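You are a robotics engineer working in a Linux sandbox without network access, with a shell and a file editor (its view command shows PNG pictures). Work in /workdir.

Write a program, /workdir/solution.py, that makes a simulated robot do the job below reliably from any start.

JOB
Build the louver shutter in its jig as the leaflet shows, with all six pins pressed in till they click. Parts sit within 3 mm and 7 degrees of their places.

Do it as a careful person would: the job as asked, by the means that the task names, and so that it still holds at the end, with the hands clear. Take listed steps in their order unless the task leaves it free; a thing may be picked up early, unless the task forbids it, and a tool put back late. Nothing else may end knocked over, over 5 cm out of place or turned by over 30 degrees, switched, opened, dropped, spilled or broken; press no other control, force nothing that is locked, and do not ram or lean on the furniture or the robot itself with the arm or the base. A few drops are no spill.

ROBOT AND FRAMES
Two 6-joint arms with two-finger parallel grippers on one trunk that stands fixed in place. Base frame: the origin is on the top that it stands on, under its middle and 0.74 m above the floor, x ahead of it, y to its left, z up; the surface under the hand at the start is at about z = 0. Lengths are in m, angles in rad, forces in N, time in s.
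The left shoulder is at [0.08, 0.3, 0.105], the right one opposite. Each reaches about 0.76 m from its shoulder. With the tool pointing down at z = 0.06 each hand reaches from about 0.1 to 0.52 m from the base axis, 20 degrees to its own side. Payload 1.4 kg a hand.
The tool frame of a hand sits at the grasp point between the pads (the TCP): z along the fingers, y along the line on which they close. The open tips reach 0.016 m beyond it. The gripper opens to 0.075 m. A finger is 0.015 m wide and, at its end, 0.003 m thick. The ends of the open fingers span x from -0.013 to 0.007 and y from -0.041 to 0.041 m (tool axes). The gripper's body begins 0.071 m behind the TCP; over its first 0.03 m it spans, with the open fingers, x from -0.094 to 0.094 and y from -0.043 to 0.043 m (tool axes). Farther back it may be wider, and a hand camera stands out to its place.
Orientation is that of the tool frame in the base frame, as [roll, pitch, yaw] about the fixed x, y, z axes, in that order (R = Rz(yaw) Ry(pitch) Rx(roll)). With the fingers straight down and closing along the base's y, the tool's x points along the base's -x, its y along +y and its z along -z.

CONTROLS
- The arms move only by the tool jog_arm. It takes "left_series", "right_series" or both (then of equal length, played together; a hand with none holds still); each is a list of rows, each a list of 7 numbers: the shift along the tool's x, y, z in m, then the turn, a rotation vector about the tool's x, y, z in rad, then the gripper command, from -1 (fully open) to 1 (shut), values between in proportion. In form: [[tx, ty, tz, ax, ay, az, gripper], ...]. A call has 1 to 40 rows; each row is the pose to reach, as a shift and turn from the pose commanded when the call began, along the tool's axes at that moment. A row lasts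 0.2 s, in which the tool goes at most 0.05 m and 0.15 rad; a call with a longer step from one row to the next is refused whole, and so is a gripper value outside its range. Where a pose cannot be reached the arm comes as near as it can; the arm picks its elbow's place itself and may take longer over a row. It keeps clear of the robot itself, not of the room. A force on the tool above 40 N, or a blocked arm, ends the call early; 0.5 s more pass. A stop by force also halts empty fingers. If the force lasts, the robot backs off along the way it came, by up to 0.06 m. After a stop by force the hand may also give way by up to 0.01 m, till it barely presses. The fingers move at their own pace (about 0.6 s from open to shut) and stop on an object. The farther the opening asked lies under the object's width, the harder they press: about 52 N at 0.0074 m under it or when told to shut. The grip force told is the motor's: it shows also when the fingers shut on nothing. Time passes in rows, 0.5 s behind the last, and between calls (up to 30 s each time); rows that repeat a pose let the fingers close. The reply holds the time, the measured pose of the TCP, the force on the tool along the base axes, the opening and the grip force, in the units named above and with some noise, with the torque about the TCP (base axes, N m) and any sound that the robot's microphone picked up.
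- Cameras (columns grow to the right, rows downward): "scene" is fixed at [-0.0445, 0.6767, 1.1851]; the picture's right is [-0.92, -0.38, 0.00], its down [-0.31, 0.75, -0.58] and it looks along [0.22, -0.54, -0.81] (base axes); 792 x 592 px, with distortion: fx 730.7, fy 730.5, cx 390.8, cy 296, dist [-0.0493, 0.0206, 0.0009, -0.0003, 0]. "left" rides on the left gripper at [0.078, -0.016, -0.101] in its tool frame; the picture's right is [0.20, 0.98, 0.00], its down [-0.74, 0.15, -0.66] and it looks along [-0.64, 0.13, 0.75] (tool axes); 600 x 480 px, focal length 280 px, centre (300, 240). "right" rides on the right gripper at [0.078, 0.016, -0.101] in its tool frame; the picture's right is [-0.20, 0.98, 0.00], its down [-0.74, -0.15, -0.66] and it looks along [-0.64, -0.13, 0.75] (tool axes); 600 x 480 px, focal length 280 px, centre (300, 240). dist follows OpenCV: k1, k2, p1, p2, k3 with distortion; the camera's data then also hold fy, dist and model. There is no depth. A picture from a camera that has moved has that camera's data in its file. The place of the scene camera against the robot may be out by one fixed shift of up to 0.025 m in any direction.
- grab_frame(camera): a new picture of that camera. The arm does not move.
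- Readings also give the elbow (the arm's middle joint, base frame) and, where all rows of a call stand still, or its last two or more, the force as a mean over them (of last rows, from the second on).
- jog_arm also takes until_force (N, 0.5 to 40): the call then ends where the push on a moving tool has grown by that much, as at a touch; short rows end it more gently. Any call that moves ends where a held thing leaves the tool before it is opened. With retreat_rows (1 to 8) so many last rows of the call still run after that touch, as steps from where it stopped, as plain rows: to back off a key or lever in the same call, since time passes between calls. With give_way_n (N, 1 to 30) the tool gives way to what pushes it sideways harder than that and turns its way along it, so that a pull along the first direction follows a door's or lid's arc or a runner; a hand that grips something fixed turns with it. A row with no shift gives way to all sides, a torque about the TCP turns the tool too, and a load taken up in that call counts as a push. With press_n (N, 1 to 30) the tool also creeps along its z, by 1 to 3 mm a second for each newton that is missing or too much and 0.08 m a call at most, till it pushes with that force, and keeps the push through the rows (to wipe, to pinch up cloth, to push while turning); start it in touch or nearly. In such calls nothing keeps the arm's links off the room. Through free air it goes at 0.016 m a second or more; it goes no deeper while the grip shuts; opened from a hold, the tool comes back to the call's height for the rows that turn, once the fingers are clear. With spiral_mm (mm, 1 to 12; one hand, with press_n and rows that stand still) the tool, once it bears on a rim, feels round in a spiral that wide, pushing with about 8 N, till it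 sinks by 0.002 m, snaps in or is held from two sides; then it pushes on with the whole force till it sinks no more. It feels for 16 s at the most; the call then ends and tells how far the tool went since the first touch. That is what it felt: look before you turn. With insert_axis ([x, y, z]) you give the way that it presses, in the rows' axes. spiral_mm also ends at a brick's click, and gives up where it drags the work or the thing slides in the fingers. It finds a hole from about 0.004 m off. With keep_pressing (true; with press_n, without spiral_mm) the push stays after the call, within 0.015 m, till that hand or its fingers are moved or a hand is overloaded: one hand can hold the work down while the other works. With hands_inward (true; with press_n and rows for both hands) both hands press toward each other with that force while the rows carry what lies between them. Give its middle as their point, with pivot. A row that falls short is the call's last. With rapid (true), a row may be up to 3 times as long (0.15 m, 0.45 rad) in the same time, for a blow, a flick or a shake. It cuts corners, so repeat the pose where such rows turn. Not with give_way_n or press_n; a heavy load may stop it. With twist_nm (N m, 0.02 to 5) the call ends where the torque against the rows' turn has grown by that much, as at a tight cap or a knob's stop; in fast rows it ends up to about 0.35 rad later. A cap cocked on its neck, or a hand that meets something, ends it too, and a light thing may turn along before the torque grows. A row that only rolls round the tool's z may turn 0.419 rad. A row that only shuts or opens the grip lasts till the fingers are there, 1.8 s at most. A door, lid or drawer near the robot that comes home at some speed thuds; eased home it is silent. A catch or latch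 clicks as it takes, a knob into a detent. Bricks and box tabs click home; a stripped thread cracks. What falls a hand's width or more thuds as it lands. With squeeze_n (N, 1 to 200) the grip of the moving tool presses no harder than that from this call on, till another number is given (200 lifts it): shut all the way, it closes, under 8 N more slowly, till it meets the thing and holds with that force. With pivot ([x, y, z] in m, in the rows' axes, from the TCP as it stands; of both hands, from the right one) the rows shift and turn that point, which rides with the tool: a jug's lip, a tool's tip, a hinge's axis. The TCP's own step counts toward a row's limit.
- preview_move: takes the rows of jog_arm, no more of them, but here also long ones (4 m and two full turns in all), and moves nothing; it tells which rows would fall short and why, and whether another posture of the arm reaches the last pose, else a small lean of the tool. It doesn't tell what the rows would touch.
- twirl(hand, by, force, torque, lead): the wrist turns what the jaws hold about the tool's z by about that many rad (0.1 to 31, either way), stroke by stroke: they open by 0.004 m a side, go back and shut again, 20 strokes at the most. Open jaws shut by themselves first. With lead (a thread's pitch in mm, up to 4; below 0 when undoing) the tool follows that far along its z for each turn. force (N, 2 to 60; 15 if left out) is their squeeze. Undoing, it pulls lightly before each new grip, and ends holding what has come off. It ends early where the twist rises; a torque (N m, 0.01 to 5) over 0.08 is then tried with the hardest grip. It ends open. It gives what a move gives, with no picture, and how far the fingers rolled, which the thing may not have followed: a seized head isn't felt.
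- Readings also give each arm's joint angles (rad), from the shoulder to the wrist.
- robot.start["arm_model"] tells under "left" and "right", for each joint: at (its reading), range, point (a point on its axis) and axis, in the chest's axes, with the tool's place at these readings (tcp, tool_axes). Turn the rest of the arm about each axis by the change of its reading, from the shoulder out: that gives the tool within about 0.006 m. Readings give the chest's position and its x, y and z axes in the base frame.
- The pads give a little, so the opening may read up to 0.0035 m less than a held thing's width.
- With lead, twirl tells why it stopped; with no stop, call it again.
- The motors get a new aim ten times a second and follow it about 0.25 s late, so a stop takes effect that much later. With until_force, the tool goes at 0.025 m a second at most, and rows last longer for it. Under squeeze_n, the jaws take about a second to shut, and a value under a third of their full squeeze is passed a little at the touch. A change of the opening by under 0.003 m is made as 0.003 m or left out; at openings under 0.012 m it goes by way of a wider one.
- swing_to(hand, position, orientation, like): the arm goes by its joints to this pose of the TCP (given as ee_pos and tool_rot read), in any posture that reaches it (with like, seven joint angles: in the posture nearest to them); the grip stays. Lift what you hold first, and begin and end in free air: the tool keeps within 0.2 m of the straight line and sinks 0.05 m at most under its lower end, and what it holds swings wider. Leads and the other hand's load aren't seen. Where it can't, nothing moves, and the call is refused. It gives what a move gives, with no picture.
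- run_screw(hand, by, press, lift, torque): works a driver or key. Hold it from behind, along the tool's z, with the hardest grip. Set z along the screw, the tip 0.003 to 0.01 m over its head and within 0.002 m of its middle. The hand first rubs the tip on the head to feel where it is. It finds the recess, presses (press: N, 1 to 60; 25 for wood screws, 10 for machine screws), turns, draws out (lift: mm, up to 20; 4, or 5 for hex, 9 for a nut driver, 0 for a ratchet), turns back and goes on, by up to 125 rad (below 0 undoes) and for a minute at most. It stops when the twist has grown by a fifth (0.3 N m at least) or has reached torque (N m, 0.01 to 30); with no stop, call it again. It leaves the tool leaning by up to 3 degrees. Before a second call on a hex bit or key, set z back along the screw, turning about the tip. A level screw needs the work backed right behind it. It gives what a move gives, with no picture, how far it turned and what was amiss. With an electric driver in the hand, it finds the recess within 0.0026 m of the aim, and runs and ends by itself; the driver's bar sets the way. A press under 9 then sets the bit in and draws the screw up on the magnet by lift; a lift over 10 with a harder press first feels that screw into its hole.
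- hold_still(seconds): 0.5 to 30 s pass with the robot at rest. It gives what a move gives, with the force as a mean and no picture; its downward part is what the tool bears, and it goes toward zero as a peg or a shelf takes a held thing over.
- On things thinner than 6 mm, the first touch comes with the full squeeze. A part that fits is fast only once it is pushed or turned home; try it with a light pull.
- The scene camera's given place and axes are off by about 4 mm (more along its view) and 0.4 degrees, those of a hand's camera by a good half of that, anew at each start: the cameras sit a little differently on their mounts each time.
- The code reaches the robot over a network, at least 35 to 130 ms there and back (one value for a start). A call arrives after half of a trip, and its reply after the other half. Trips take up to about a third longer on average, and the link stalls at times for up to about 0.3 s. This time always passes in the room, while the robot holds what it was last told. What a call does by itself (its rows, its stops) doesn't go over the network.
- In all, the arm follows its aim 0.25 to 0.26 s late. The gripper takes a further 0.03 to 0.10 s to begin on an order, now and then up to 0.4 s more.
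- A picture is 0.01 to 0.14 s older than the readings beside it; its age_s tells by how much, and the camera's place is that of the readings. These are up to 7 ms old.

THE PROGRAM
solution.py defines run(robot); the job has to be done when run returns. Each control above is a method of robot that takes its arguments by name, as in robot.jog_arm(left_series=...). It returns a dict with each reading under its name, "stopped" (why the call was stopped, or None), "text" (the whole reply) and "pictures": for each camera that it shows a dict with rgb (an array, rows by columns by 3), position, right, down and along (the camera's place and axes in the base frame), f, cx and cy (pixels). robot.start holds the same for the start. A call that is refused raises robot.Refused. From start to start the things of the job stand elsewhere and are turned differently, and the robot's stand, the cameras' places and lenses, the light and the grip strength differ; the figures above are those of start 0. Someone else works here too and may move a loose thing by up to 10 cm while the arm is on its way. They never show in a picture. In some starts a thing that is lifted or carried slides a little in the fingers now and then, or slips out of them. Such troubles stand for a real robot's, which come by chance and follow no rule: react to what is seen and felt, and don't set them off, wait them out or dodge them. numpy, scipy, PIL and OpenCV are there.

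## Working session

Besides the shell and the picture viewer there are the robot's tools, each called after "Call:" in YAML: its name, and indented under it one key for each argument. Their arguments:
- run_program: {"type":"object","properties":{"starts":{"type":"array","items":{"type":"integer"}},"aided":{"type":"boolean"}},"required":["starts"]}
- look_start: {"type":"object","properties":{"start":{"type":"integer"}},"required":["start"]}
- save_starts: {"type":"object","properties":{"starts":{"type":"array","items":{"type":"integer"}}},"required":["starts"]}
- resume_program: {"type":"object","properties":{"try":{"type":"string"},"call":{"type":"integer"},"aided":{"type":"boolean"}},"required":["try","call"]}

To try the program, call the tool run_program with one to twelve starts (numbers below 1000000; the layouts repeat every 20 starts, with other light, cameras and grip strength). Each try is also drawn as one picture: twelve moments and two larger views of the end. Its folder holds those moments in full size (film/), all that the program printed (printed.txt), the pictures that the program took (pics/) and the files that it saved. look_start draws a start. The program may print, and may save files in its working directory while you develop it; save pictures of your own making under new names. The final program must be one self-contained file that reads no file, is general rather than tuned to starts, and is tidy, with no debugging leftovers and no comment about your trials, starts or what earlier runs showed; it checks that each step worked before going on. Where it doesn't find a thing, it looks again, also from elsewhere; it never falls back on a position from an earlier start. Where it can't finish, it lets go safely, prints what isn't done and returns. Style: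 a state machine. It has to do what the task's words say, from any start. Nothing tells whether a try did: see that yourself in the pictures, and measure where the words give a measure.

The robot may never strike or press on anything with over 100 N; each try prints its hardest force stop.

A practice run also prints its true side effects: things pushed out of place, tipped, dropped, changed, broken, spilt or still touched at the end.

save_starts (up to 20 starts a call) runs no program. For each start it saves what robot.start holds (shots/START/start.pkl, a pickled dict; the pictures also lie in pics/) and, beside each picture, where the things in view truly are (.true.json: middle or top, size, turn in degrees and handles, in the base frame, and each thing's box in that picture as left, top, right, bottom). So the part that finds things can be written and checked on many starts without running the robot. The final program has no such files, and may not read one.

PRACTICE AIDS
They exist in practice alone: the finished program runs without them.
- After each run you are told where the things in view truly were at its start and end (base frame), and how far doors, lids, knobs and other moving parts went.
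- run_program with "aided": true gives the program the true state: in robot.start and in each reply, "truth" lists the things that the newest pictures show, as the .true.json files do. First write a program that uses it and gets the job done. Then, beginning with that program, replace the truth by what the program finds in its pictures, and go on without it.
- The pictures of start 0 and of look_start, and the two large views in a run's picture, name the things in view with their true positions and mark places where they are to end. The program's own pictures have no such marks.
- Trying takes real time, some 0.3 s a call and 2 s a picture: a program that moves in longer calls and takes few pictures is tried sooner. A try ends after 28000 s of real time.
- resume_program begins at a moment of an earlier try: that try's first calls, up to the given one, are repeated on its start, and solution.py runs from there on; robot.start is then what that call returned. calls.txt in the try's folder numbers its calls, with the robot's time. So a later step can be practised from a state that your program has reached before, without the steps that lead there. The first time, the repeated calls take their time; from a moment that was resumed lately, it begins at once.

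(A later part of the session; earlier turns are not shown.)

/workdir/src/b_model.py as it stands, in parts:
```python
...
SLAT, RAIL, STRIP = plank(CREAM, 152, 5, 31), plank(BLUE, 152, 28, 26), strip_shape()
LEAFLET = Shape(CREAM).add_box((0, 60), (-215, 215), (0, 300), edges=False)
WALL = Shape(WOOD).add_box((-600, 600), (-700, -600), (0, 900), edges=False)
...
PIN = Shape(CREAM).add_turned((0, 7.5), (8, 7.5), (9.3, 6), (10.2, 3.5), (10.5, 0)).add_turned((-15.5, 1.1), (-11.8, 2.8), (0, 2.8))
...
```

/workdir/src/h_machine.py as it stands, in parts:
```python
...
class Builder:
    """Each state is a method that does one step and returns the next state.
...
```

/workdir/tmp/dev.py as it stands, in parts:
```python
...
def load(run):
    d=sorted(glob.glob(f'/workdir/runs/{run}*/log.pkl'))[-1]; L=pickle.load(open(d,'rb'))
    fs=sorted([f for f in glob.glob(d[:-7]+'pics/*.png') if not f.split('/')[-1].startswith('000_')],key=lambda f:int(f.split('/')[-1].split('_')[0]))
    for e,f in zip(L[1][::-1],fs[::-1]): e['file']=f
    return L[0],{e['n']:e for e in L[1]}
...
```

```bash
cd /workdir; cat src/h_machine.py; cat dev/rec.py; cat dev/t_modes.py; cat dev/t_drop.py
```

```text
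# ---------------------------------------------------------------- the state machine

class Job:
    """One seat to fill."""

    def __init__(self, kind, seat, name):
        self.kind, self.seat, self.name = kind, seat, name
        self.part, self.done = None, False
        self.presses = self.attempts = 0


class Builder:
    """Each state is a method that does one step and returns the next state.

    find_jig > calibrate > choose > [search] > fetch > route > [hand_over] > fit > check > judge > [press] > choose ... > finish
    Any trouble leads to recover, and too much of it to give_up."""

    TOUR = ((0.3, 0.0, 0.0, 0.05, 0.0), (0.24, 0.45, 0.7, 0.0, 0.0), (0.36, 0.7, -0.5, 0.3, 0.0),
            (0.42, 0.85, 0.0, 0.75, 0.0), (0.34, 0.3, 0.2, 0.2, 0.6), (0.28, 0.1, -0.3, 0.1, -0.45))
    GROUND = np.array(list(product(np.arange(-0.2, 0.3, 0.02), np.arange(-0.58, 0.59, 0.02), [0.02])))
    MOST_STEPS, MOST_SETBACKS, MOST_LOOKS = 400, 10, 14

    def __init__(self, robot):
        self.robot, self.scene = robot, kit()
        self.frame = self.scene[1]
        self.arms = [Arm(robot, side, self.scene) for side in ("left", "right")]
        self.jobs = [Job("rail", RAIL_SEAT, "middle rail")]
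        for kind, seats in (("slat", SLAT_SEATS), ("strip", STRIP_SEATS), ("pin", PIN_SEATS)):
            self.jobs += [Job(kind, seat, f"{kind} {k + 1}") for k, seat in enumerate(seats)]
        self.job = self.plan = self.trouble = self.worker = None
        self.lost = []
        self.setbacks = self.looks = 0
        self.hopes = {kind: np.full(len(self.GROUND), 0.003) for kind in KINDS}     # where a search is worth while
        self.hopes["pin"][(self.GROUND[:, 0] > -0.15) & (np.abs(self.GROUND[:, 1] + 0.365) < 0.18)] = 1
        self.patience = {"rail": 0, "slat": 0, "strip": 0, "pin": 8}                # looks to spend while there are other parts

    @property
    def seat(self):
        return self.frame.pose @ self.job.seat

    @property
    def holder(self):
        return next((arm for arm in self.arms if arm.held is not None), None)

    def other(self, arm):
        return self.arms[1 - self.arms.index(arm)]

    def loose(self):
        return [body for body in self.scene if body.kind == self.job.kind and not body.fitted]

    def lose(self, part):
        self.scene.remove(part)
        self.lost.append(part)
        part.fitted = part.aloft = False
        distance = np.linalg.norm(self.GROUND[:, :2] - part.pose[:2, 3], axis=1)
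        self.hopes[part.kind] += 3 * np.exp(-(distance / (0.09 + 0.3 * part.shape.boxes[0, 1, 0])) ** 2)
        self.patience[part.kind] = max(self.patience[part.kind], 4)

    def survey(self, targets, weights):
        """Takes the better placed camera to where it sees most of the targets."""
        arm, tool = vantage(self.arms, targets, weights, 0.27)
        self.other(arm).park()
        arm.asked = FULL_OPENING
        arm.travel(tool)
        return arm

    def run(self, state):
        for _ in range(self.MOST_STEPS):
            try:
                state = state()
            except (Trouble, ValueError, self.robot.Refused) as trouble:
                self.trouble, state = trouble, self.recover
            if state is None:
                break
        self.finish()

    def find_jig(self):
        """Each arm finds the jig in its first picture, or else from other places above the table."""
        for arm, outward in zip(self.arms, (1, -1)):
            places = [(0.3, 0.3, 0.15), (0.27, 0.17, 0.17), (0.36, 0.24, 0.2)]
            while not arm.find_jig(arm.picture()):
                if not places:
                    raise Trouble("the jig is not to be seen")
                arm.jog([pose(np.multiply(places.pop(0), (1, outward, 1)), DOWN)])
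        return self.calibrate

    def calibrate(self):
        """Each arm looks at the jig from a few postures, well above it, and learns its own errors."""
        for arm, inward in zip(self.arms, (-1, 1)):
            sightings = 0
            for radius, bearing, roll, pitch, lean in self.TOUR:
                R = turn(inward * bearing * Z)
                T = pose(arm.chain.points[0] * (1, 1, 0) + radius * R[:, 0] + 0.14 * Z,
                         R @ turn(inward * lean * X) @ upright(inward * roll, pitch))
                arm.travel(arm.model.base @ T)
                sightings += arm.look().oriented
            arm.park()
            if sightings < 4:
                raise Trouble("the jig is not where it seemed to be")
        return self.choose

    def choose(self):
        job = next((job for job in self.jobs if not job.done), None)
        if job is None:
            return None
        if job is not self.job:
            self.job, self.setbacks, self.looks = job, 0, 0
        parts = self.loose()
        known = sum(body.kind == job.kind and (body.fitted or body.doubt < 0.8) for body in self.scene)
        if not parts or self.patience[job.kind] > 0 and known < sum(other.kind == job.kind for other in self.jobs):
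            return self.search
        self.plan = plan_pick(self.arms, parts, self.seat)
        if self.plan is None:
            for part in parts:
                part.leeway += 1 * MM
                if part.leeway > 3.5 * MM:
                    self.lose(part)
            raise Trouble(f"no hand gets at a {job.kind}")
        return self.fetch

    def search(self):
        """One look at the likeliest place that has not been looked at."""
        kind, hopes = self.job.kind, self.hopes[self.job.kind]
        self.looks += 1
        self.patience[kind] -= 1
        if self.looks > self.MOST_LOOKS and not self.loose():
            self.trouble = f"no {kind} is to be found"
            return self.give_up
        arm = self.survey(self.GROUND, hopes)
        view, around = arm.look(), obstacles(arm, None)
        hopes[view.shows(view.project(self.GROUND), 20) & (np.linalg.norm(self.GROUND - view.eye, axis=1) < 0.27)] *= 0.25
        if kind == "pin":
            for pin in find_pins(view, around):
                pin.doubt += 0.5 * sum(np.linalg.norm(gap(pin.pose, old.pose)[:3]) < 12 * MM for old in self.lost)
                self.scene.append(pin)
            return self.choose
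        part = next(part for part in self.lost if part.kind == kind)
        if not find_plank([view], part, around):
            return self.choose
        part.rest, points = part.pose, apply(part.pose, part.shape.filling)
        if not find_plank([self.survey(points, np.ones(len(points))).look(), view], part, around):
            return self.choose
        self.lost.remove(part)
        self.scene.insert(2, part)
        part.rest, part.strayed, part.leeway = part.pose, True, 0
        return self.judge if part is self.job.part else self.choose

    def fetch(self):
        part, arm, grip = self.plan
        self.job.part, self.job.attempts = None, 0
        self.other(arm).park()
        pick_up(arm, part, grip)
        return self.route

    def route(self):
        """Decides whether the hand that holds the part can fit it, has to hand it over, or had better take it anew."""
        arm = self.holder
        self.other(arm).park()
        self.job.attempts += 1
        if self.job.attempts > 5:
            return self.put_down
        in_hand = berth(arm, arm.held, self.seat, arm.in_hand, arm.grip.width)[1]
        if in_hand is not None:
            arm.hold(arm.held, in_hand)
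            return self.fit
        self.plan = plan_pass(arm, self.other(arm), self.seat)
        return self.put_down if self.plan is None else self.hand_over

    def hand_over(self):
        hand_over(self.holder, self.other(self.holder), *self.plan)
        return self.route

    def put_down(self):
        put_down(self.holder)
        raise Trouble("the part has to be taken anew")

    def fit(self):
        self.worker = self.holder
        self.job.part, self.job.presses, self.worker.heard = self.worker.held, 0, ""
        Fitting(self.worker, self.frame, self.job.seat, self.job.part).fit()
        return self.check

    def check(self):
        """A pin is home once it has clicked; anything else is looked at, if need be from several sides."""
        arm, part, seat = self.worker, self.job.part, self.seat
        part.pose = part.rest = seat
        if part.kind == "pin" and "snap" in arm.heard:
            self.job.done = True
            return self.choose
        if part.kind == "slat":
            overhead = (pose(seat[:3, 3] + (-0.015, -back, 0.075), turn(lean * DEG * X) @ DOWN) for lean, back in ((15, 0.02), (35, 0.04)))
            arm.travel(next(filter(arm.reaches, overhead), arm.tool))
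        near = spread((0.7, 1, 0.7), (1.5, 0.3, 0.3), seat[:3, :3])
        wide = spread((2, 2, 10), (2, 2, 1) if part.kind == "strip" else (3, 4, 2), seat[:3, :3])
        for again in (False, True, True):
            if again:
                points = apply(seat, part.shape.filling)
                arm = self.survey(points, np.ones(len(points)))
            if refine(arm, look_at_frame(arm, self.frame), part, [near, wide], least=0.68):
                return self.judge
        raise Missing(part)

    def judge(self):
        job = self.job
        beside, proud = misfit(job.part, self.seat)
        job.part.fitted = beside < 3 * MM
        if job.part.fitted and proud < 2.5 * MM and (job.kind != "pin" or job.presses > 1):
            job.done = True
            return self.choose
        if job.part.fitted and job.presses < 3:
            return self.press
        job.part.fitted = False
        self.scene.insert(2, self.scene.pop(self.scene.index(job.part)))
        raise Trouble(f"the {job.name} is not in its seat")

    def press(self):
        part = self.job.part
        self.job.presses += 1
        self.worker, in_hand = plan_press(self.arms, part, self.seat)
        self.worker.in_hand, self.worker.heard = in_hand, ""
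        self.other(self.worker).park()
        Fitting(self.worker, self.frame, self.job.seat, part).press(max(misfit(part, self.seat)[1] / MM, 2))
        return self.check

    def recover(self):
        """Gets the hands clear, notes what has gone missing, and takes the job up where it stands."""
        print("trouble:", self.trouble)
        self.setbacks += 1
        if isinstance(self.trouble, Missing):
            self.lose(self.trouble.part)
        if self.setbacks > self.MOST_SETBACKS:
            return self.give_up
        if self.job is None:
            return self.find_jig
        for arm in self.arms:
            arm.jog([arm.aim] * 2)
            if arm.tool[2, 3] < 0.075:
                arm.rise(0.02)
        if self.holder is not None:
            return self.route
        return self.check if self.job.part is not None and self.job.part.fitted and not self.job.done else self.choose

    def give_up(self):
        print("giving up:", self.trouble)
        return None

    def finish(self):
        """Lays down what is still held, takes the hands clear and tells what is not done."""
        for arm in self.arms if self.job is not None else ():
            for step in [put_down] * 2 + [Arm.park] * 2:
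                try:
                    if step is Arm.park or arm.held is not None:
                        step(arm)
                except (Trouble, ValueError, self.robot.Refused) as trouble:
                    print("trouble:", trouble)
        undone = [job.name for job in self.jobs if not job.done]
        print("not done: " + ", ".join(undone) if undone else "the shutter is built")


def run(robot):
    builder = Builder(robot)
    builder.run(builder.find_jig)

# ---- development recorder
import pickle, time, sys, traceback
np.set_printoptions(precision=2, suppress=True, linewidth=200)
LOG, VIEWS, SAVES, OUT, last_view = [], [], {}, open('log.txt', 'w'), [None]
BEGUN, CAP_SECONDS = time.time(), 4300
def md(g): return np.asarray(g) * np.r_[[1e3] * 3, [1 / DEG] * 3]
def fm(v, p=1): return '[' + ' '.join('%.*f' % (p, x) for x in v) + ']'
def note(*a): print(REC.n, *a, file=OUT, flush=True)
class Rec:
    def __init__(self, robot):
        self.r, self.start, self.n, self.Refused, self.t = robot, robot.start, 0, robot.Refused, 0
    def __getattr__(self, name):
        def call(**kw):
            self.n += 1
            if time.time() - BEGUN > CAP_SECONDS or self.n > 1800: raise RuntimeError('development cap reached')
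            out = getattr(self.r, name)(**kw)
            if name != 'grab_frame':
                self.t = out['t']
                LOG.append(('call', self.n, name, kw, {k: v for k, v in out.items() if k != 'pictures'}))
                extra = [l for l in out['text'].split('\n') if l and not l.startswith(('t:', 'left_', 'right_', 'chest', 'left joints', 'right joints'))]
                if extra: note('   TEXT', extra)
            elif out.get('truth'):
                LOG.append(('pic', self.n, kw['camera'], out.get('truth')))
            return out
        return call
def callers(): return '<'.join(f.name for f in traceback.extract_stack()[::-1] if not f.name.startswith('w_') and f.name not in ('callers', 'look', 'snap', 'look_at_frame'))[:28].split('<run')[0]
def record(arm, view):
    VIEWS[-1].update(camera=view.camera.copy(), tool=arm.tool, opening=arm.opening, mount=arm.mount, scene=[(b.kind, b.pose.copy(), b.fixed) for b in arm.scene], hands=[b.shape.boxes[0, :, 1] for b in arm.scene if b.kind == 'hand'])
def patch():
    global refine, locate_body, locate_camera
    snap, orient, creep, refine0, lb, lc = Arm.snap, Arm.orient, Arm.creep, refine, locate_body, locate_camera
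    last = {'m': Match()}
    def w_snap(arm):
        view = last_view[0] = snap(arm); VIEWS.append(dict(tag=callers(), n=REC.n, h=arm.side, f=view.focal)); record(arm, view); return view
    def w_lb(*a, **k): last['m'] = lb(*a, **k); last.setdefault('all', []).append(last['m']); return last['m']
    def w_lc(*a, **k): last['m'] = lc(*a, **k); return last['m']
    def w_orient(arm, view, *a):
        old = arm.tool; ok = orient(arm, view, *a); record(arm, view); m = last['m']
        note('  ', arm.side[0], VIEWS[-1]['tag'], 'orient', 'ok' if ok else 'FAILED', m.count, '%.2f' % m.share, fm(md(gap(old, arm.tool)))); return ok
    def w_refine(arm, view, body, *a, **k):
        old = body.pose; last['all'] = []; ok = refine0(arm, view, body, *a, **k); record(arm, view); g = gap(old, body.pose)
        if body is arm.held or body.kind == 'pin' and body.pose[2, 3] > 0.08: R = arm.tool[:3, :3]; g = np.r_[g[:3] @ R, g[3:] @ R]
        if body.kind != 'frame' or not ok: note('     ', body.kind, 'held' if body is arm.held else 'at ' + fm(body.pose[:3, 3] / MM), 'ok' if ok else 'FAILED', ' / '.join('%d %.2f %.0f' % (m.count, m.share, m.merit) for m in last['all']), fm(md(g)))
        return ok
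    def w_creep(arm, *goals, **k):
        ok = creep(arm, *goals, **k); note('  ', arm.side[0], callers(), 'miss', fm(md(gap(goals[-1], arm.tool))), 'F', fm(arm.reply[arm.side + '_wrist_force']), arm.opening); return ok
    Arm.snap, Arm.orient, Arm.creep, refine, locate_body, locate_camera = w_snap, w_orient, w_creep, w_refine, w_lb, w_lc
import io
def shared(): return dict(robot=REC, PIN=PIN, LEAFLET=LEAFLET, WALL=WALL, RAIL=RAIL, SLAT=SLAT, STRIP=STRIP, **{c.__name__: c for c in (Shape, Body, Arm, Chain, Calibration, Grip, Job)})
def freeze(b, state):
    names = {id(v): k for k, v in shared().items()}
    class P(pickle.Pickler):
        def persistent_id(s, o): return names.get(id(o), 'reply' if isinstance(o, dict) and 'left_ee_pos' in o else None)
    f = io.BytesIO(); P(f).dump({k: v for k, v in vars(b).items() if k not in STATES + ['trouble']})
    import zlib
    return dict(state=state, job=b.job.name if b.job else None, blob=zlib.compress(f.getvalue()))
def thaw(b, s):
    import zlib
    class U(pickle.Unpickler):
        def persistent_load(u, k): return REC.r.start if k == 'reply' else shared()[k]
    vars(b).update(U(io.BytesIO(zlib.decompress(s['blob']))).load())
RESUME = None
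def tweak(b): pass
def run(robot):
    global REC
    REC = Rec(robot); patch()
    if RESUME: REC.start = RESUME['start']; REC.n = RESUME['n']
    b = Builder(REC); tweak(b)
    def wrap(name, f):
        def w_state():
            note('%s t=%.0f cpu=%.0f' % (name.upper(), REC.t, time.process_time()), b.job.name if b.job else '', b.trouble if name == 'recover' else '')
            if name in ('choose', 'route', 'search', 'press'): SAVES[REC.n] = freeze(b, name)
            if name == 'fetch': note('  plan', b.plan[1].side, b.plan[2].spot, '%.2f' % b.plan[2].cost, fm(b.plan[0].pose[:3, 3] / MM), fm(b.plan[2].on(b.plan[0].pose)[:3, 2], 2))
            if name == 'hand_over': note('  plan', b.plan[0].spot, '%.2f' % b.plan[0].cost, fm(b.plan[1][:3, 3] / MM), fm(b.plan[0].on(b.plan[1])[:3, 2], 2))
            if name == 'judge': note('  OFF', b.job.name, fm(md(gap(np.eye(4), inverse(b.seat) @ b.job.part.pose))), fm(np.array(misfit(b.job.part, b.seat)) / MM))
            if name == 'recover' and not isinstance(b.trouble, Trouble): note(''.join(traceback.format_exception(b.trouble)))
            known = list(b.scene)
            nxt = f()
            if name == 'search':
                if VIEWS: record([a for a in b.arms if a.side == VIEWS[-1]['h']][0], last_view[0])
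                for x in b.scene:
                    if x not in known: note('  FOUND', x.kind, fm(x.pose[:3, 3] / MM), fm(turn_of(x.pose[:3, :3]) / DEG, 0), 'doubt %.1f' % x.doubt)
            return nxt
        return w_state
    for name in STATES:
        if hasattr(b, name): setattr(b, name, wrap(name, getattr(b, name)))
    try:
        if RESUME: thaw(b, RESUME['save'])
        b.run(getattr(b, RESUME['save']['state'] if RESUME else 'find_jig'))
    except Exception:
        note(traceback.format_exc()); raise
    finally:
        pickle.dump((LOG, VIEWS, SAVES, REC.start), open('log.pkl', 'wb'))
STATES = 'find_jig calibrate choose search fetch route hand_over fit check judge recover finish press put_down give_up'.split()
SETS = dict(
    P=(['strip 1', 'strip 2'] + ['pin %d' % k for k in range(1, 7)], {}),
    A=(['middle rail', 'slat 1', 'slat 5', 'strip 1'], {'slat 1': (0.003, 0.004, 0, 0), 'slat 5': (0, -0.005, 0, 2), 'strip 1': (0.008, 0.02, 0, 4)}),
    B=(['middle rail', 'slat 6', 'slat 9', 'slat 10', 'strip 1'], {'slat 6': (0.0, -0.005, 0.0, 0), 'slat 9': (0.0, 0.004, 0.0, -3), 'strip 1': (0.02, -0.03, 0, -3)}),
    D=(None, {'slat 2': (0.0, -0.005, 0.0, 0), 'slat 7': (0.0, 0.004, 0.0, -3), 'strip 2': (-0.01, -0.02, 0, -3), 'pin 2': (0, 0, 0, 0)}),
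    F=(None, {}))
pick_up0 = pick_up
def tweak(b):
    global pick_up
    s = b.robot.start
    mode = MODES.get(str(list(s['left_ee_pos']) + list(s['right_ee_pos']) + [round(s['pictures']['left']['f'], 1)]), 'F')
    names, drops = SETS[mode]; note('MODE', mode)
    for j in b.jobs: j.done = names is not None and j.name not in names
    if mode == 'B': b.scene[5:15] = b.scene[10:15] + b.scene[5:10]
    def pick_up(arm, part, grip):
        pick_up0(arm, part, grip)
        d = drops.pop(b.job.name, None)
        if d:
            arm.creep(about(arm.tool[:3, 3], np.r_[d[:3], 0, 0, d[3] * DEG]) @ arm.tool, step=0.004); arm.let_go(grip.opening); raise Missing(part)
DROPS = {'middle rail': (0.004, 0.025, 0.012, 20), 'slat 1': (0.003, 0.004, 0, 0), 'slat 6': (0.0, -0.004, 0.0, 3), 'strip 1': (0.008, 0.02, 0, 4)}
pick_up0 = pick_up
def tweak(b):
    global pick_up
    b.jobs = [j for j in b.jobs if j.name in DROPS]
    def pick_up(arm, part, grip):
        pick_up0(arm, part, grip)
        d = DROPS.pop(b.job.name, None)
        if d:
            arm.creep(about(arm.tool[:3, 3], np.r_[d[:3], 0, 0, d[3] * DEG]) @ arm.tool, step=0.004); arm.let_go(grip.opening); raise Missing(part)
```

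```bash
cd /workdir; cat tmp/v.py; cat tmp/mkres.py; cat tmp/u1.py; cat tmp/ed.py; grep -v "orient ok\| miss " runs/022_start8/log.txt | sed -n '20,200p' | cut -c1-190
```

```text
from dev import *
# v.py run cols scale idx... [k=kinds] [c=x0,y0,x1,y1]
LOG,V=load(sys.argv[1]); a=[x for x in sys.argv[4:] if '=' not in x]; o=dict(x.split('=') for x in sys.argv[4:] if '=' in x); sc=float(sys.argv[3])
if not a: print([(e['tag'],e['n']) for e in V.values()]); sys.exit()
ims=[overlay(V[int(i)],sc,o['k'].split(',') if 'k' in o else None) if o.get('k')!='none' else draw(mkview(V[int(i)])[0],[],sc) for i in a]
if 'c' in o:
    x0,y0,x1,y1=(int(int(x)*sc) for x in o['c'].split(',')); ims=[im[y0:y1,x0:x1].copy() for im in ims]
    for im,i in zip(ims,a): cv2.putText(im,'%s %s'%(V[int(i)]['tag'],V[int(i)]['n']),(5,18),0,0.6,(0,255,255),2)
tile(ims,int(sys.argv[2]),'a.png')
# mkres.py run call : writes dev/resume.py
import sys,glob,pickle,base64,zlib,numpy as np
L=pickle.load(open(sorted(glob.glob(f'/workdir/runs/{sys.argv[1]}*/log.pkl'))[-1],'rb'))
if len(sys.argv)<3: print([(n,s['state'],s['job']) for n,s in L[2].items()]); sys.exit()
n=int(sys.argv[2]); st=dict(L[3]); st['pictures']={k:dict(v,rgb=np.zeros((480,600,3),np.uint8)) for k,v in st['pictures'].items()}
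blob=base64.b64encode(zlib.compress(pickle.dumps(dict(n=n,save=L[2][n],start=st)))).decode()
open('/workdir/dev/resume.py','w').write("import base64, zlib\nRESUME = pickle.loads(zlib.decompress(base64.b64decode('%s')))\n"%blob); print(L[2][n]['state'],len(blob))
from dev import *
# replays held/taken plank matches: tight against wide
def scene_of(e):
    rgb=cv2.imread(e['file'])[:,:,::-1]
    v=View(dict(rgb=rgb,f=e['f'],cx=300.,cy=240.),e['mount']); v.hidden=hand_mask(v,e['opening']); v.camera=e['camera'].copy()
    S=[]
    for k,p,f in e['scene']:
        if k=='hand' and np.linalg.norm(p[:3,3]-e['tool'][:3,3])<1e-4: continue
        S.append(Body(k,hand_shape(4) if k=='hand' else SHAPES[k],p,f))
    return v,S
if __name__=='__main__':
  ims=[]
  for run in sys.argv[2:]:
    LOG,V=load(run)
    for n,e in V.items():
        if not (e['tag'].startswith(('hand_over','check<','pick_up')) and 'file' in e): continue
        v,S=scene_of(e); T=e['tool']; P=min([b for b in S if b.kind in('slat','rail')],key=lambda b:np.linalg.norm(b.pose[:3,3]-T[:3,3])); P.aloft=True
        O=[b for b in S if b is not P]; held=e['opening']<0.006 or P.kind=='rail'
        if sys.argv[1]!=('held' if held else 'take'): continue
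        t=time.time(); R=T[:3,:3]
        if held: ms=[locate_body(v,P,O,spread(*c,R),T[:3,3]) for c in (((1.5,.3,.8),(.3,1,.3)),((9,.3,4),(.3,6,.3)))]
        else: ms=[locate_body(v,P,O,spread(*c,R)) for c in ((1.5,.7),(6,2))]
        out=''
        for m in ms:
            g=gap(P.pose,m.motion@P.pose); out+=' | %3d %.2f %5.1f %s'%(m.count,m.share,m.merit,' '.join('%5.1f'%x for x in md(np.r_[g[:3]@R,g[3:]@R])))
        print(run[-2:],n,e['tag'][:12].ljust(12),P.kind,out,'%.1fs'%(time.time()-t),'  <<' if ms[1].merit>ms[0].merit+6 else '')
def sub(path, old, new, count=1):
    path='/workdir/'+path
    s=open(path).read(); assert old in s, (path, old); open(path,'w').write(s.replace(old,new,count))
52 JUDGE t=111 cpu=6 middle rail 
52   OFF middle rail [-0.3 -0.6 -1.3 -1.4 -0.1 0.1] [1.1 -0.9]
52 CHOOSE t=111 cpu=6 middle rail 
52 FETCH t=111 cpu=6 slat 6 
52   plan right sides 0.00 [0.0 -250.0 27.5] [0.00 0.00 -1.00]
55       slat at [-0.5 -250.0 27.6] ok 91 0.96 69 / 92 0.97 71 [-0.5 0.0 0.1 -0.1 -0.0 -0.0]
59       slat held ok 57 1.00 48 / 55 0.96 49 [0.0 -0.0 0.3 0.1 -0.8 0.1]
61 RECOVER t=133 cpu=7 slat 6 a slat is not where it was
63 CHOOSE t=135 cpu=7 slat 6 
63 SEARCH t=135 cpu=7 slat 6 
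67   FOUND slat [5.3 -255.4 48.8] [-0 1 -0] doubt 0.0
67 CHOOSE t=142 cpu=11 slat 6 
67 FETCH t=142 cpu=11 slat 6 
67   plan right sides 0.12 [5.3 -255.4 48.8] [0.09 -0.01 -1.00]
69       slat at [0.5 -253.8 49.4] ok 98 0.90 74 / 111 0.98 115 [-4.8 1.6 0.6 -0.7 -1.8 0.0]
73 RECOVER t=159 cpu=12 slat 6 the fingers do not have the slat as planned
75 CHOOSE t=161 cpu=12 slat 6 
75 FETCH t=161 cpu=12 slat 6 
75   plan right sides 0.92 [0.5 -253.8 49.4] [0.12 -0.02 -0.99]
77       slat at [0.5 -253.8 49.4] FAILED 35 0.32 -48 / 37 0.35 -40 [0.0 0.0 0.0 0.0 0.0 0.0]
77       slat at [0.5 -253.8 49.4] FAILED 65 0.65 19 [0.0 0.0 0.0 0.0 0.0 0.0]
77 RECOVER t=163 cpu=12 slat 6 a slat is not where it was
79 CHOOSE t=166 cpu=12 slat 6 
79 SEARCH t=166 cpu=12 slat 6 
83   FOUND slat [-0.0 -272.5 21.8] [88 0 -0] doubt 0.0
83 CHOOSE t=180 cpu=17 slat 6 
83 FETCH t=180 cpu=17 slat 6 
83   plan right sides 0.00 [0.0 -290.0 27.5] [0.00 0.00 -1.00]
85       slat at [-0.4 -291.2 27.7] ok 75 0.87 53 / 75 0.87 59 [-0.4 -1.2 0.2 -0.1 -0.1 0.0]
89       slat held ok 54 0.95 52 / 54 0.95 52 [-0.3 0.2 -0.3 -0.2 -0.6 0.0]
89 ROUTE t=196 cpu=18 slat 6 
89 FIT t=196 cpu=18 slat 6 
91       slat held ok 37 0.88 39 / 44 1.00 55 [-0.9 -0.3 5.0 0.4 -0.3 -0.0]
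93       slat held ok 43 0.98 48 / 43 0.98 50 [0.0 -0.0 0.2 0.2 0.1 0.0]
96       slat held ok 38 1.00 43 / 38 1.00 43 [-0.1 -0.0 0.3 0.1 -0.1 -0.0]
99 CHECK t=225 cpu=18 slat 6 
101       slat at [0.1 -33.4 27.8] ok 58 1.00 58 / 58 0.98 57 [0.0 0.5 0.4 1.3 0.0 -0.1]
101 JUDGE t=227 cpu=19 slat 6 
101   OFF slat 6 [0.0 0.6 -0.1 1.3 -0.1 -0.1] [1.1 0.0]
101 CHOOSE t=227 cpu=19 slat 6 
101 FETCH t=227 cpu=19 slat 9 
101   plan right top 1.00 [-0.0 -272.5 21.8] [-0.01 -0.04 -1.00]
103       slat at [1.3 -272.0 25.9] ok 136 0.96 144 / 137 0.96 144 [1.4 0.5 4.1 -7.4 -1.2 0.1]
105       slat at [1.5 -272.3 25.4] ok 88 0.93 90 / 88 0.93 88 [0.1 -0.3 -0.6 2.9 -0.4 0.2]
109       slat held ok 56 0.76 26 / 55 0.75 27 [-0.6 0.2 -1.5 -0.0 1.0 0.1]
111 RECOVER t=248 cpu=20 slat 9 a slat is not where it was
114 CHOOSE t=252 cpu=20 slat 9 
114 SEARCH t=252 cpu=20 slat 9 
118   FOUND slat [4.6 -264.3 27.7] [86 -2 -2] doubt 0.0
118 CHOOSE t=258 cpu=23 slat 9 
118 FETCH t=258 cpu=24 slat 9 
118   plan right top 1.00 [4.6 -264.3 27.7] [0.00 -0.07 -1.00]
120       slat at [4.4 -264.2 26.0] ok 98 1.00 124 / 135 0.97 143 [-0.2 0.1 -1.7 -5.1 -0.9 0.2]
122       slat at [4.5 -264.5 26.1] ok 91 0.97 120 / 91 0.97 118 [0.0 -0.3 0.1 7.9 -0.5 0.4]
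126       slat held ok 64 0.85 67 / 63 0.86 71 [0.2 0.1 -1.8 -0.0 1.2 0.1]
126 ROUTE t=276 cpu=25 slat 9 
126 PUT_DOWN t=276 cpu=25 slat 9 
126 RECOVER t=276 cpu=25 slat 9 there is no place to put the slat down
129 ROUTE t=280 cpu=25 slat 9 
129 PUT_DOWN t=280 cpu=25 slat 9 
134 RECOVER t=292 cpu=26 slat 9 the part has to be taken anew
137 CHOOSE t=296 cpu=26 slat 9 
137 FETCH t=296 cpu=26 slat 9 
137   plan right top 1.00 [-6.1 -260.4 28.3] [-0.00 -0.00 -1.00]
139       slat at [-6.2 -260.1 28.8] ok 98 1.00 133 / 97 1.00 130 [-0.1 0.3 0.5 -0.9 0.0 -0.1]
141       slat at [-6.2 -260.4 27.9] ok 98 0.98 131 / 98 0.98 131 [0.1 -0.3 -0.9 1.5 -0.3 0.1]
145       slat held ok 67 0.87 66 / 68 0.88 70 [0.0 0.3 -0.7 -0.0 0.6 -0.1]
145 ROUTE t=309 cpu=27 slat 9 
145 PUT_DOWN t=309 cpu=27 slat 9 
150 RECOVER t=321 cpu=27 slat 9 the part has to be taken anew
152 CHOOSE t=324 cpu=27 slat 9 
152 FETCH t=324 cpu=27 slat 9 
152   plan right top 1.00 [29.5 -260.5 28.6] [-0.01 -0.00 -1.00]
154       slat at [30.0 -260.9 24.9] ok 129 0.89 123 / 103 1.00 138 [0.6 -0.4 -3.7 0.5 -8.6 0.4]
157       slat at [30.2 -261.0 24.7] ok 95 0.95 106 / 92 0.99 105 [0.2 -0.1 -0.2 -1.2 -0.4 -0.1]
161       slat held ok 60 0.91 84 / 60 0.91 85 [0.7 0.2 -1.4 -0.0 -1.1 0.1]
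161 ROUTE t=340 cpu=28 slat 9 
161 PUT_DOWN t=340 cpu=28 slat 9 
161 RECOVER t=340 cpu=29 slat 9 there is no place to put the slat down
164 ROUTE t=345 cpu=29 slat 9 
164 PUT_DOWN t=345 cpu=29 slat 9 
169 RECOVER t=356 cpu=29 slat 9 the part has to be taken anew
171 CHOOSE t=358 cpu=29 slat 9 
171 FETCH t=358 cpu=29 slat 9 
171   plan right top 1.00 [-21.9 -268.7 29.1] [-0.00 -0.00 -1.00]
173       slat at [-22.5 -268.9 29.5] ok 97 0.91 106 / 97 0.99 128 [-0.6 -0.2 0.4 -1.1 1.0 -0.1]
175       slat at [-22.4 -268.8 29.3] ok 100 1.00 128 / 100 1.00 128 [0.1 0.1 -0.2 -0.3 0.0 -0.0]
179       slat held ok 66 0.99 89 / 65 0.97 88 [-0.1 0.1 0.7 -0.0 -0.6 0.4]
179 ROUTE t=372 cpu=30 slat 9 
179 PUT_DOWN t=372 cpu=30 slat 9 
184 RECOVER t=386 cpu=31 slat 9 the part has to be taken anew
187 CHOOSE t=390 cpu=31 slat 9 
187 FETCH t=390 cpu=31 slat 9 
187   plan right top 1.30 [-157.4 -475.4 5.3] [-0.01 0.01 -1.00]
189       slat at [-156.6 -475.1 3.7] ok 96 1.00 128 / 96 1.00 128 [0.8 0.3 -1.7 0.1 -0.3 0.1]
191       slat at [-156.3 -475.2 3.5] ok 100 1.00 132 / 100 1.00 132 [0.3 -0.1 -0.2 -0.3 0.0 0.2]
195       slat held ok 67 0.99 97 / 68 0.99 97 [0.8 0.1 0.7 -0.0 -0.5 0.2]
195 ROUTE t=403 cpu=32 slat 9 
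195 PUT_DOWN t=403 cpu=32 slat 9 
200 RECOVER t=418 cpu=32 slat 9 the part has to be taken anew
202 CHOOSE t=420 cpu=32 slat 9 
202 FETCH t=420 cpu=32 slat 9 
202   plan right top 1.00 [12.2 -230.3 28.7] [0.01 -0.00 -1.00]
204       slat at [12.1 -229.9 28.5] ok 98 0.92 111 / 98 1.00 133 [-0.1 0.4 -0.2 -0.8 0.5 -0.0]
206       slat at [12.2 -229.8 28.1] ok 97 0.97 128 / 98 0.98 129 [0.1 0.1 -0.3 -0.1 -0.1 -0.1]
210       slat held ok 65 0.96 83 / 65 0.96 83 [-0.0 0.3 -0.5 -0.1 -0.0 -0.0]
210 ROUTE t=433 cpu=33 slat 9 
210 PUT_DOWN t=433 cpu=33 slat 9 
215 RECOVER t=445 cpu=34 slat 9 the part has to be taken anew
217 CHOOSE t=447 cpu=34 slat 9 
217 FETCH t=447 cpu=34 slat 9 
217   plan right top 1.00 [10.7 -261.6 28.4] [-0.00 -0.00 -1.00]
219       slat at [10.5 -261.6 27.4] ok 98 1.00 134 / 98 1.00 134 [-0.2 0.0 -1.0 0.3 -0.7 0.2]
221       slat at [10.5 -261.2 28.1] ok 98 0.98 130 / 98 0.98 130 [-0.0 0.3 0.7 -1.3 0.8 -0.1]
225       slat held ok 64 0.97 91 / 64 0.97 90 [-0.2 -0.0 0.6 -0.0 -0.5 0.1]
225 ROUTE t=461 cpu=35 slat 9 
225 PUT_DOWN t=461 cpu=35 slat 9 
230 RECOVER t=472 cpu=35 slat 9 the part has to be taken anew
232 CHOOSE t=474 cpu=35 slat 9 
232 FETCH t=474 cpu=36 slat 9 
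232   plan right top 1.00 [23.2 -233.3 29.0] [0.01 -0.00 -1.00]
234       slat at [22.9 -233.1 28.8] ok 99 0.93 95 / 98 1.00 131 [-0.3 0.2 -0.2 -0.8 0.7 -0.1]
236       slat at [23.1 -233.1 28.5] ok 96 0.96 126 / 97 0.97 128 [0.2 -0.0 -0.3 -0.1 -0.1 -0.1]
240       slat held ok 66 1.00 93 / 66 1.00 93 [-0.1 0.3 0.1 -0.1 0.1 0.2]
240 ROUTE t=488 cpu=36 slat 9 
240 PUT_DOWN t=488 cpu=37 slat 9 
245 RECOVER t=500 cpu=37 slat 9 the part has to be taken anew
245 GIVE_UP t=500 cpu=37 slat 9 
245 FINISH t=500 cpu=37 slat 9 
```

```bash
cd /workdir; cat tmp/dev.py; cat build.sh; grep -v "orient ok\| miss " runs/022_start2/log.txt | sed -n '20,130p' | cut -c1-160 | grep -n "slat 10" | head -20
```

```text
import sys,glob,pickle,time
sys.path[:0]=['/workdir/src','/workdir/tmp']
for f in sorted(glob.glob('/workdir/src/[a-y]_*.py')): exec(compile(open(f).read(),f,'exec'))
np.set_printoptions(precision=3,suppress=True,linewidth=200)
def draw(view,lines,sc=2):
    im=cv2.resize(view.rgb[:,:,::-1].astype(np.uint8),None,fx=sc,fy=sc,interpolation=cv2.INTER_CUBIC)
    e=cv2.resize(cv2.morphologyEx(view.hidden.astype(np.uint8),cv2.MORPH_GRADIENT,np.ones((2,2))),None,fx=sc,fy=sc); im[e>0]=(0,200,200)
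    for m in lines:
        if m.line is None: continue
        for p,w in zip(m.line.pixels,m.weight):
            cv2.circle(im,tuple(int(v) for v in ((p+.5)*sc-.5)*8),8,(0,255,0) if w>0.15 else (0,0,255),-1,cv2.LINE_AA,3)
    return im[::-1,::-1].copy()
def tile(ims,cols,out):
    ims=list(ims)
    while len(ims)%cols: ims.append(np.zeros_like(ims[0]))
    cv2.imwrite(out,np.vstack([np.hstack(ims[i:i+cols]) for i in range(0,len(ims),cols)]))
SHAPES=dict(pin=PIN,hand=hand_shape(15),wall=WALL,jig=jig_shape(),frame=frame_shape(),leaflet=LEAFLET,rail=RAIL,slat=SLAT,strip=STRIP)
def load(run):
    d=sorted(glob.glob(f'/workdir/runs/{run}*/log.pkl'))[-1]; L=pickle.load(open(d,'rb'))
    fs=sorted([f for f in glob.glob(d[:-7]+'pics/*.png') if not f.split('/')[-1].startswith('000_')],key=lambda f:int(f.split('/')[-1].split('_')[0]))
    for e,f in zip(L[1][::-1],fs[::-1]): e['file']=f
    return L[0],{e['n']:e for e in L[1]}
def mkview(e):
    rgb=cv2.imread(e['file'])[:,:,::-1]
    v=View(dict(rgb=rgb,f=e['f'],cx=300.,cy=240.),e['mount']); v.hidden=hand_mask(v,e['opening']); v.camera=e['camera'].copy()
    return v,[Body(k,SHAPES[k],p,f) for k,p,f in e['scene'] if k!='hand' or np.linalg.norm(p[:3,3]-e['tool'][:3,3])>1e-4]
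def overlay(e,sc=1.5,kinds=None):
    v,S=mkview(e); B=[b for b in S if b.shape is not None and len(b.shape.edges) and (kinds is None or b.kind in kinds)]
    w=copy(v); w.hidden=v.hidden&False; line=outline_of(v,B,[b for b in S if b.shape is not None]); st,off=edge_peaks(v,line,1)
    im=draw(v,[Match(line=line,weight=st.max(1))],sc); [cv2.circle(im,tuple(int(x) for x in ((v.size-1-p+.5)*sc-.5)*8),6,(255,0,255),-1,cv2.LINE_AA,3) for b in S if b.kind=='pin' and w.shows(v.project(b.pose[:3,3])) for p in silhouette_of(w,b,[]).pixels]; cv2.putText(im,'%s %s'%(e['tag'],e['n']),(5,18),0,0.6,(0,255,255),2); return im
def md(g): return np.asarray(g) * np.r_[[1e3] * 3, [1 / DEG] * 3]
#!/bin/bash
# build.sh [dev files...] : concatenates the modules (and dev files) into solution.py
cd /workdir; cat src/[a-y]_*.py "$@" > solution.py; python -c "import ast;ast.parse(open('solution.py').read())" && wc -l solution.py
52:118 FETCH t=262 cpu=21 slat 10 
57:127 ROUTE t=280 cpu=22 slat 10 
58:127 PUT_DOWN t=280 cpu=22 slat 10 
59:132 RECOVER t=292 cpu=22 slat 10 the part has to be taken anew
60:134 CHOOSE t=294 cpu=22 slat 10 
61:134 FETCH t=294 cpu=23 slat 10 
66:142 ROUTE t=307 cpu=24 slat 10 
67:142 PUT_DOWN t=307 cpu=24 slat 10 
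68:142 RECOVER t=307 cpu=24 slat 10 there is no place to put the slat down
69:144 ROUTE t=310 cpu=24 slat 10 
70:144 PUT_DOWN t=310 cpu=24 slat 10 
71:149 RECOVER t=321 cpu=25 slat 10 the part has to be taken anew
72:151 CHOOSE t=324 cpu=25 slat 10 
73:151 FETCH t=324 cpu=25 slat 10 
78:159 ROUTE t=337 cpu=26 slat 10 
79:159 PUT_DOWN t=337 cpu=26 slat 10 
80:164 RECOVER t=349 cpu=26 slat 10 the part has to be taken anew
81:166 CHOOSE t=351 cpu=26 slat 10 
82:166 FETCH t=351 cpu=27 slat 10 
87:174 ROUTE t=365 cpu=28 slat 10 
```

```bash
cd /workdir; cat > tmp/lg.sh <<'EOF'
#!/bin/bash
# lg.sh run from to : log lines between calls
awk -v a=$2 -v b=$3 '$1>=a && $1<=b' /workdir/runs/$1/log.txt | grep -v "${4:-orient ok\|CHOOSE}" | cut -c1-170
EOF
chmod +x tmp/lg.sh; tmp/lg.sh 022_start2 85 145 "orient ok\| miss \|CHOOSE"; cat > tmp/st.py <<'EOF'
from dev import *
import io,zlib
class FakeRobot:
    class Refused(Exception): pass
def state(run,n=None):
    L=pickle.load(open(sorted(glob.glob(f'/workdir/runs/{run}/log.pkl'))[-1],'rb'))
    if n is None: return [(n,s['state'],s['job']) for n,s in L[2].items()]
    r=FakeRobot(); r.start=L[3]
    sh=dict(robot=r,PIN=PIN,LEAFLET=LEAFLET,WALL=WALL,RAIL=RAIL,SLAT=SLAT,STRIP=STRIP,**{c.__name__:c for c in (Shape,Body,Arm,Chain,Calibration,Grip,Job)})
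    class U(pickle.Unpickler):
        def persistent_load(u,k): return r.start if k=='reply' else sh[k]
    b=Builder.__new__(Builder); vars(b).update(U(io.BytesIO(zlib.decompress(L[2][n]['blob']))).load()); return b
def fm(v,p=1): return '['+' '.join('%.*f'%(p,x) for x in v)+']'
EOF
cd tmp; export OMP_NUM_THREADS=1; python -c "
from st import *
print(state('022_start2'))
b=state('022_start2',127); a=b.holder; print(a.side,a.grip.spot,a.in_hand,a.held.pose)
"
```

```text
86       slat at [-0.7 -289.5 27.6] ok 101 0.88 69 / 100 0.87 76 [-0.7 0.5 0.1 -0.2 -0.0 0.0]
90       slat held ok 54 0.95 52 / 57 1.00 52 [-1.1 -0.1 0.5 0.2 -0.7 0.1]
92 RECOVER t=203 cpu=13 slat 9 a slat is not where it was
94 SEARCH t=205 cpu=13 slat 9 
96 SEARCH t=207 cpu=15 slat 9 
100   FOUND slat [2.9 -303.2 28.5] [1 129 124] doubt 0.0
100 FETCH t=215 cpu=19 slat 9 
100   plan right sides 0.00 [0.0 -330.0 27.5] [0.00 0.00 -1.00]
102       slat at [-0.3 -329.4 27.6] ok 97 0.92 72 / 100 0.94 76 [-0.3 0.6 0.1 -0.1 -0.0 0.1]
106       slat held ok 55 0.96 53 / 55 0.96 52 [-0.6 -0.1 0.3 0.2 -0.7 0.1]
106 ROUTE t=230 cpu=20 slat 9 
106 FIT t=230 cpu=20 slat 9 
108       slat held ok 34 0.81 36 / 44 1.00 42 [-0.1 -0.1 -0.2 -0.1 -0.1 -0.1]
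110       slat held ok 41 0.95 42 / 44 1.00 54 [0.1 0.0 -0.1 -0.1 0.1 -0.0]
113       slat held ok 28 0.76 18 / 37 1.00 37 [0.3 -0.2 3.8 0.3 -3.9 0.0]
116 CHECK t=260 cpu=21 slat 9 
118       slat at [0.4 -105.9 27.9] ok 58 1.00 58 / 58 1.00 58 [-0.0 0.8 0.5 1.7 0.0 -0.1]
118 JUDGE t=262 cpu=21 slat 9 
118   OFF slat 9 [0.0 1.0 -0.2 1.7 -0.0 -0.1] [1.5 -0.1]
118 FETCH t=262 cpu=21 slat 10 
118   plan right top 1.00 [2.9 -303.2 28.5] [0.00 -0.05 -1.00]
120       slat at [2.9 -302.7 26.6] ok 136 0.96 141 / 136 0.96 142 [-0.0 0.5 -1.8 -5.7 -0.7 0.2]
123       slat at [2.7 -302.6 26.1] ok 93 0.97 114 / 95 0.99 124 [-0.2 0.1 -0.5 6.6 -0.6 0.4]
127       slat held ok 64 0.84 56 / 63 0.85 60 [-0.3 0.4 -1.8 -0.0 1.6 0.4]
127 ROUTE t=280 cpu=22 slat 10 
127 PUT_DOWN t=280 cpu=22 slat 10 
132 RECOVER t=292 cpu=22 slat 10 the part has to be taken anew
134 FETCH t=294 cpu=23 slat 10 
134   plan right top 1.00 [-11.3 -268.7 29.2] [0.01 -0.00 -1.00]
136       slat at [-11.3 -268.8 28.6] ok 100 1.00 132 / 100 1.00 132 [0.0 -0.1 -0.6 -1.5 0.7 -0.1]
138       slat at [-11.2 -269.1 27.4] ok 116 0.96 120 / 108 0.96 114 [0.1 -0.3 -1.2 -4.7 -1.0 0.2]
142       slat held ok 62 0.93 66 / 61 0.91 68 [0.1 0.3 -0.0 -0.0 0.3 0.1]
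142 ROUTE t=307 cpu=24 slat 10 
142 PUT_DOWN t=307 cpu=24 slat 10 
142 RECOVER t=307 cpu=24 slat 10 there is no place to put the slat down
144 ROUTE t=310 cpu=24 slat 10 
144 PUT_DOWN t=310 cpu=24 slat 10 
[(28, 'choose', None), (34, 'route', 'middle rail'), (44, 'press', 'middle rail'), (51, 'choose', 'middle rail'), (61, 'search', 'slat 6'), (65, 'choose', 'slat 6'), (71, 'route', 'slat 6'), (84, 'choose', 'slat 6'), (94, 'search', 'slat 9'), (96, 'search', 'slat 9'), (100, 'choose', 'slat 9'), (106, 'route', 'slat 9'), (118, 'choose', 'slat 9'), (127, 'route', 'slat 10'), (134, 'choose', 'slat 10'), (142, 'route', 'slat 10'), (144, 'route', 'slat 10'), (151, 'choose', 'slat 10'), (159, 'route', 'slat 10'), (166, 'choose', 'slat 10'), (174, 'route', 'slat 10'), (181, 'choose', 'slat 10'), (189, 'route', 'slat 10'), (196, 'choose', 'slat 10'), (204, 'route', 'slat 10'), (211, 'choose', 'slat 10'), (219, 'route', 'slat 10'), (226, 'choose', 'slat 10'), (234, 'route', 'slat 10'), (242, 'choose', 'slat 10'), (251, 'route', 'slat 10'), (258, 'choose', 'slat 10'), (266, 'route', 'slat 10')]
right top [[ 1.    -0.031 -0.007  0.   ]
 [ 0.007 -0.001  1.     0.   ]
 [-0.031 -1.    -0.001  0.008]
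 [ 0.     0.     0.     1.   ]] [[-1.    -0.001  0.023  0.005]
 [ 0.023  0.032  0.999 -0.301]
 [-0.002  0.999 -0.032  0.067]
 [ 0.     0.     0.     1.   ]]
```

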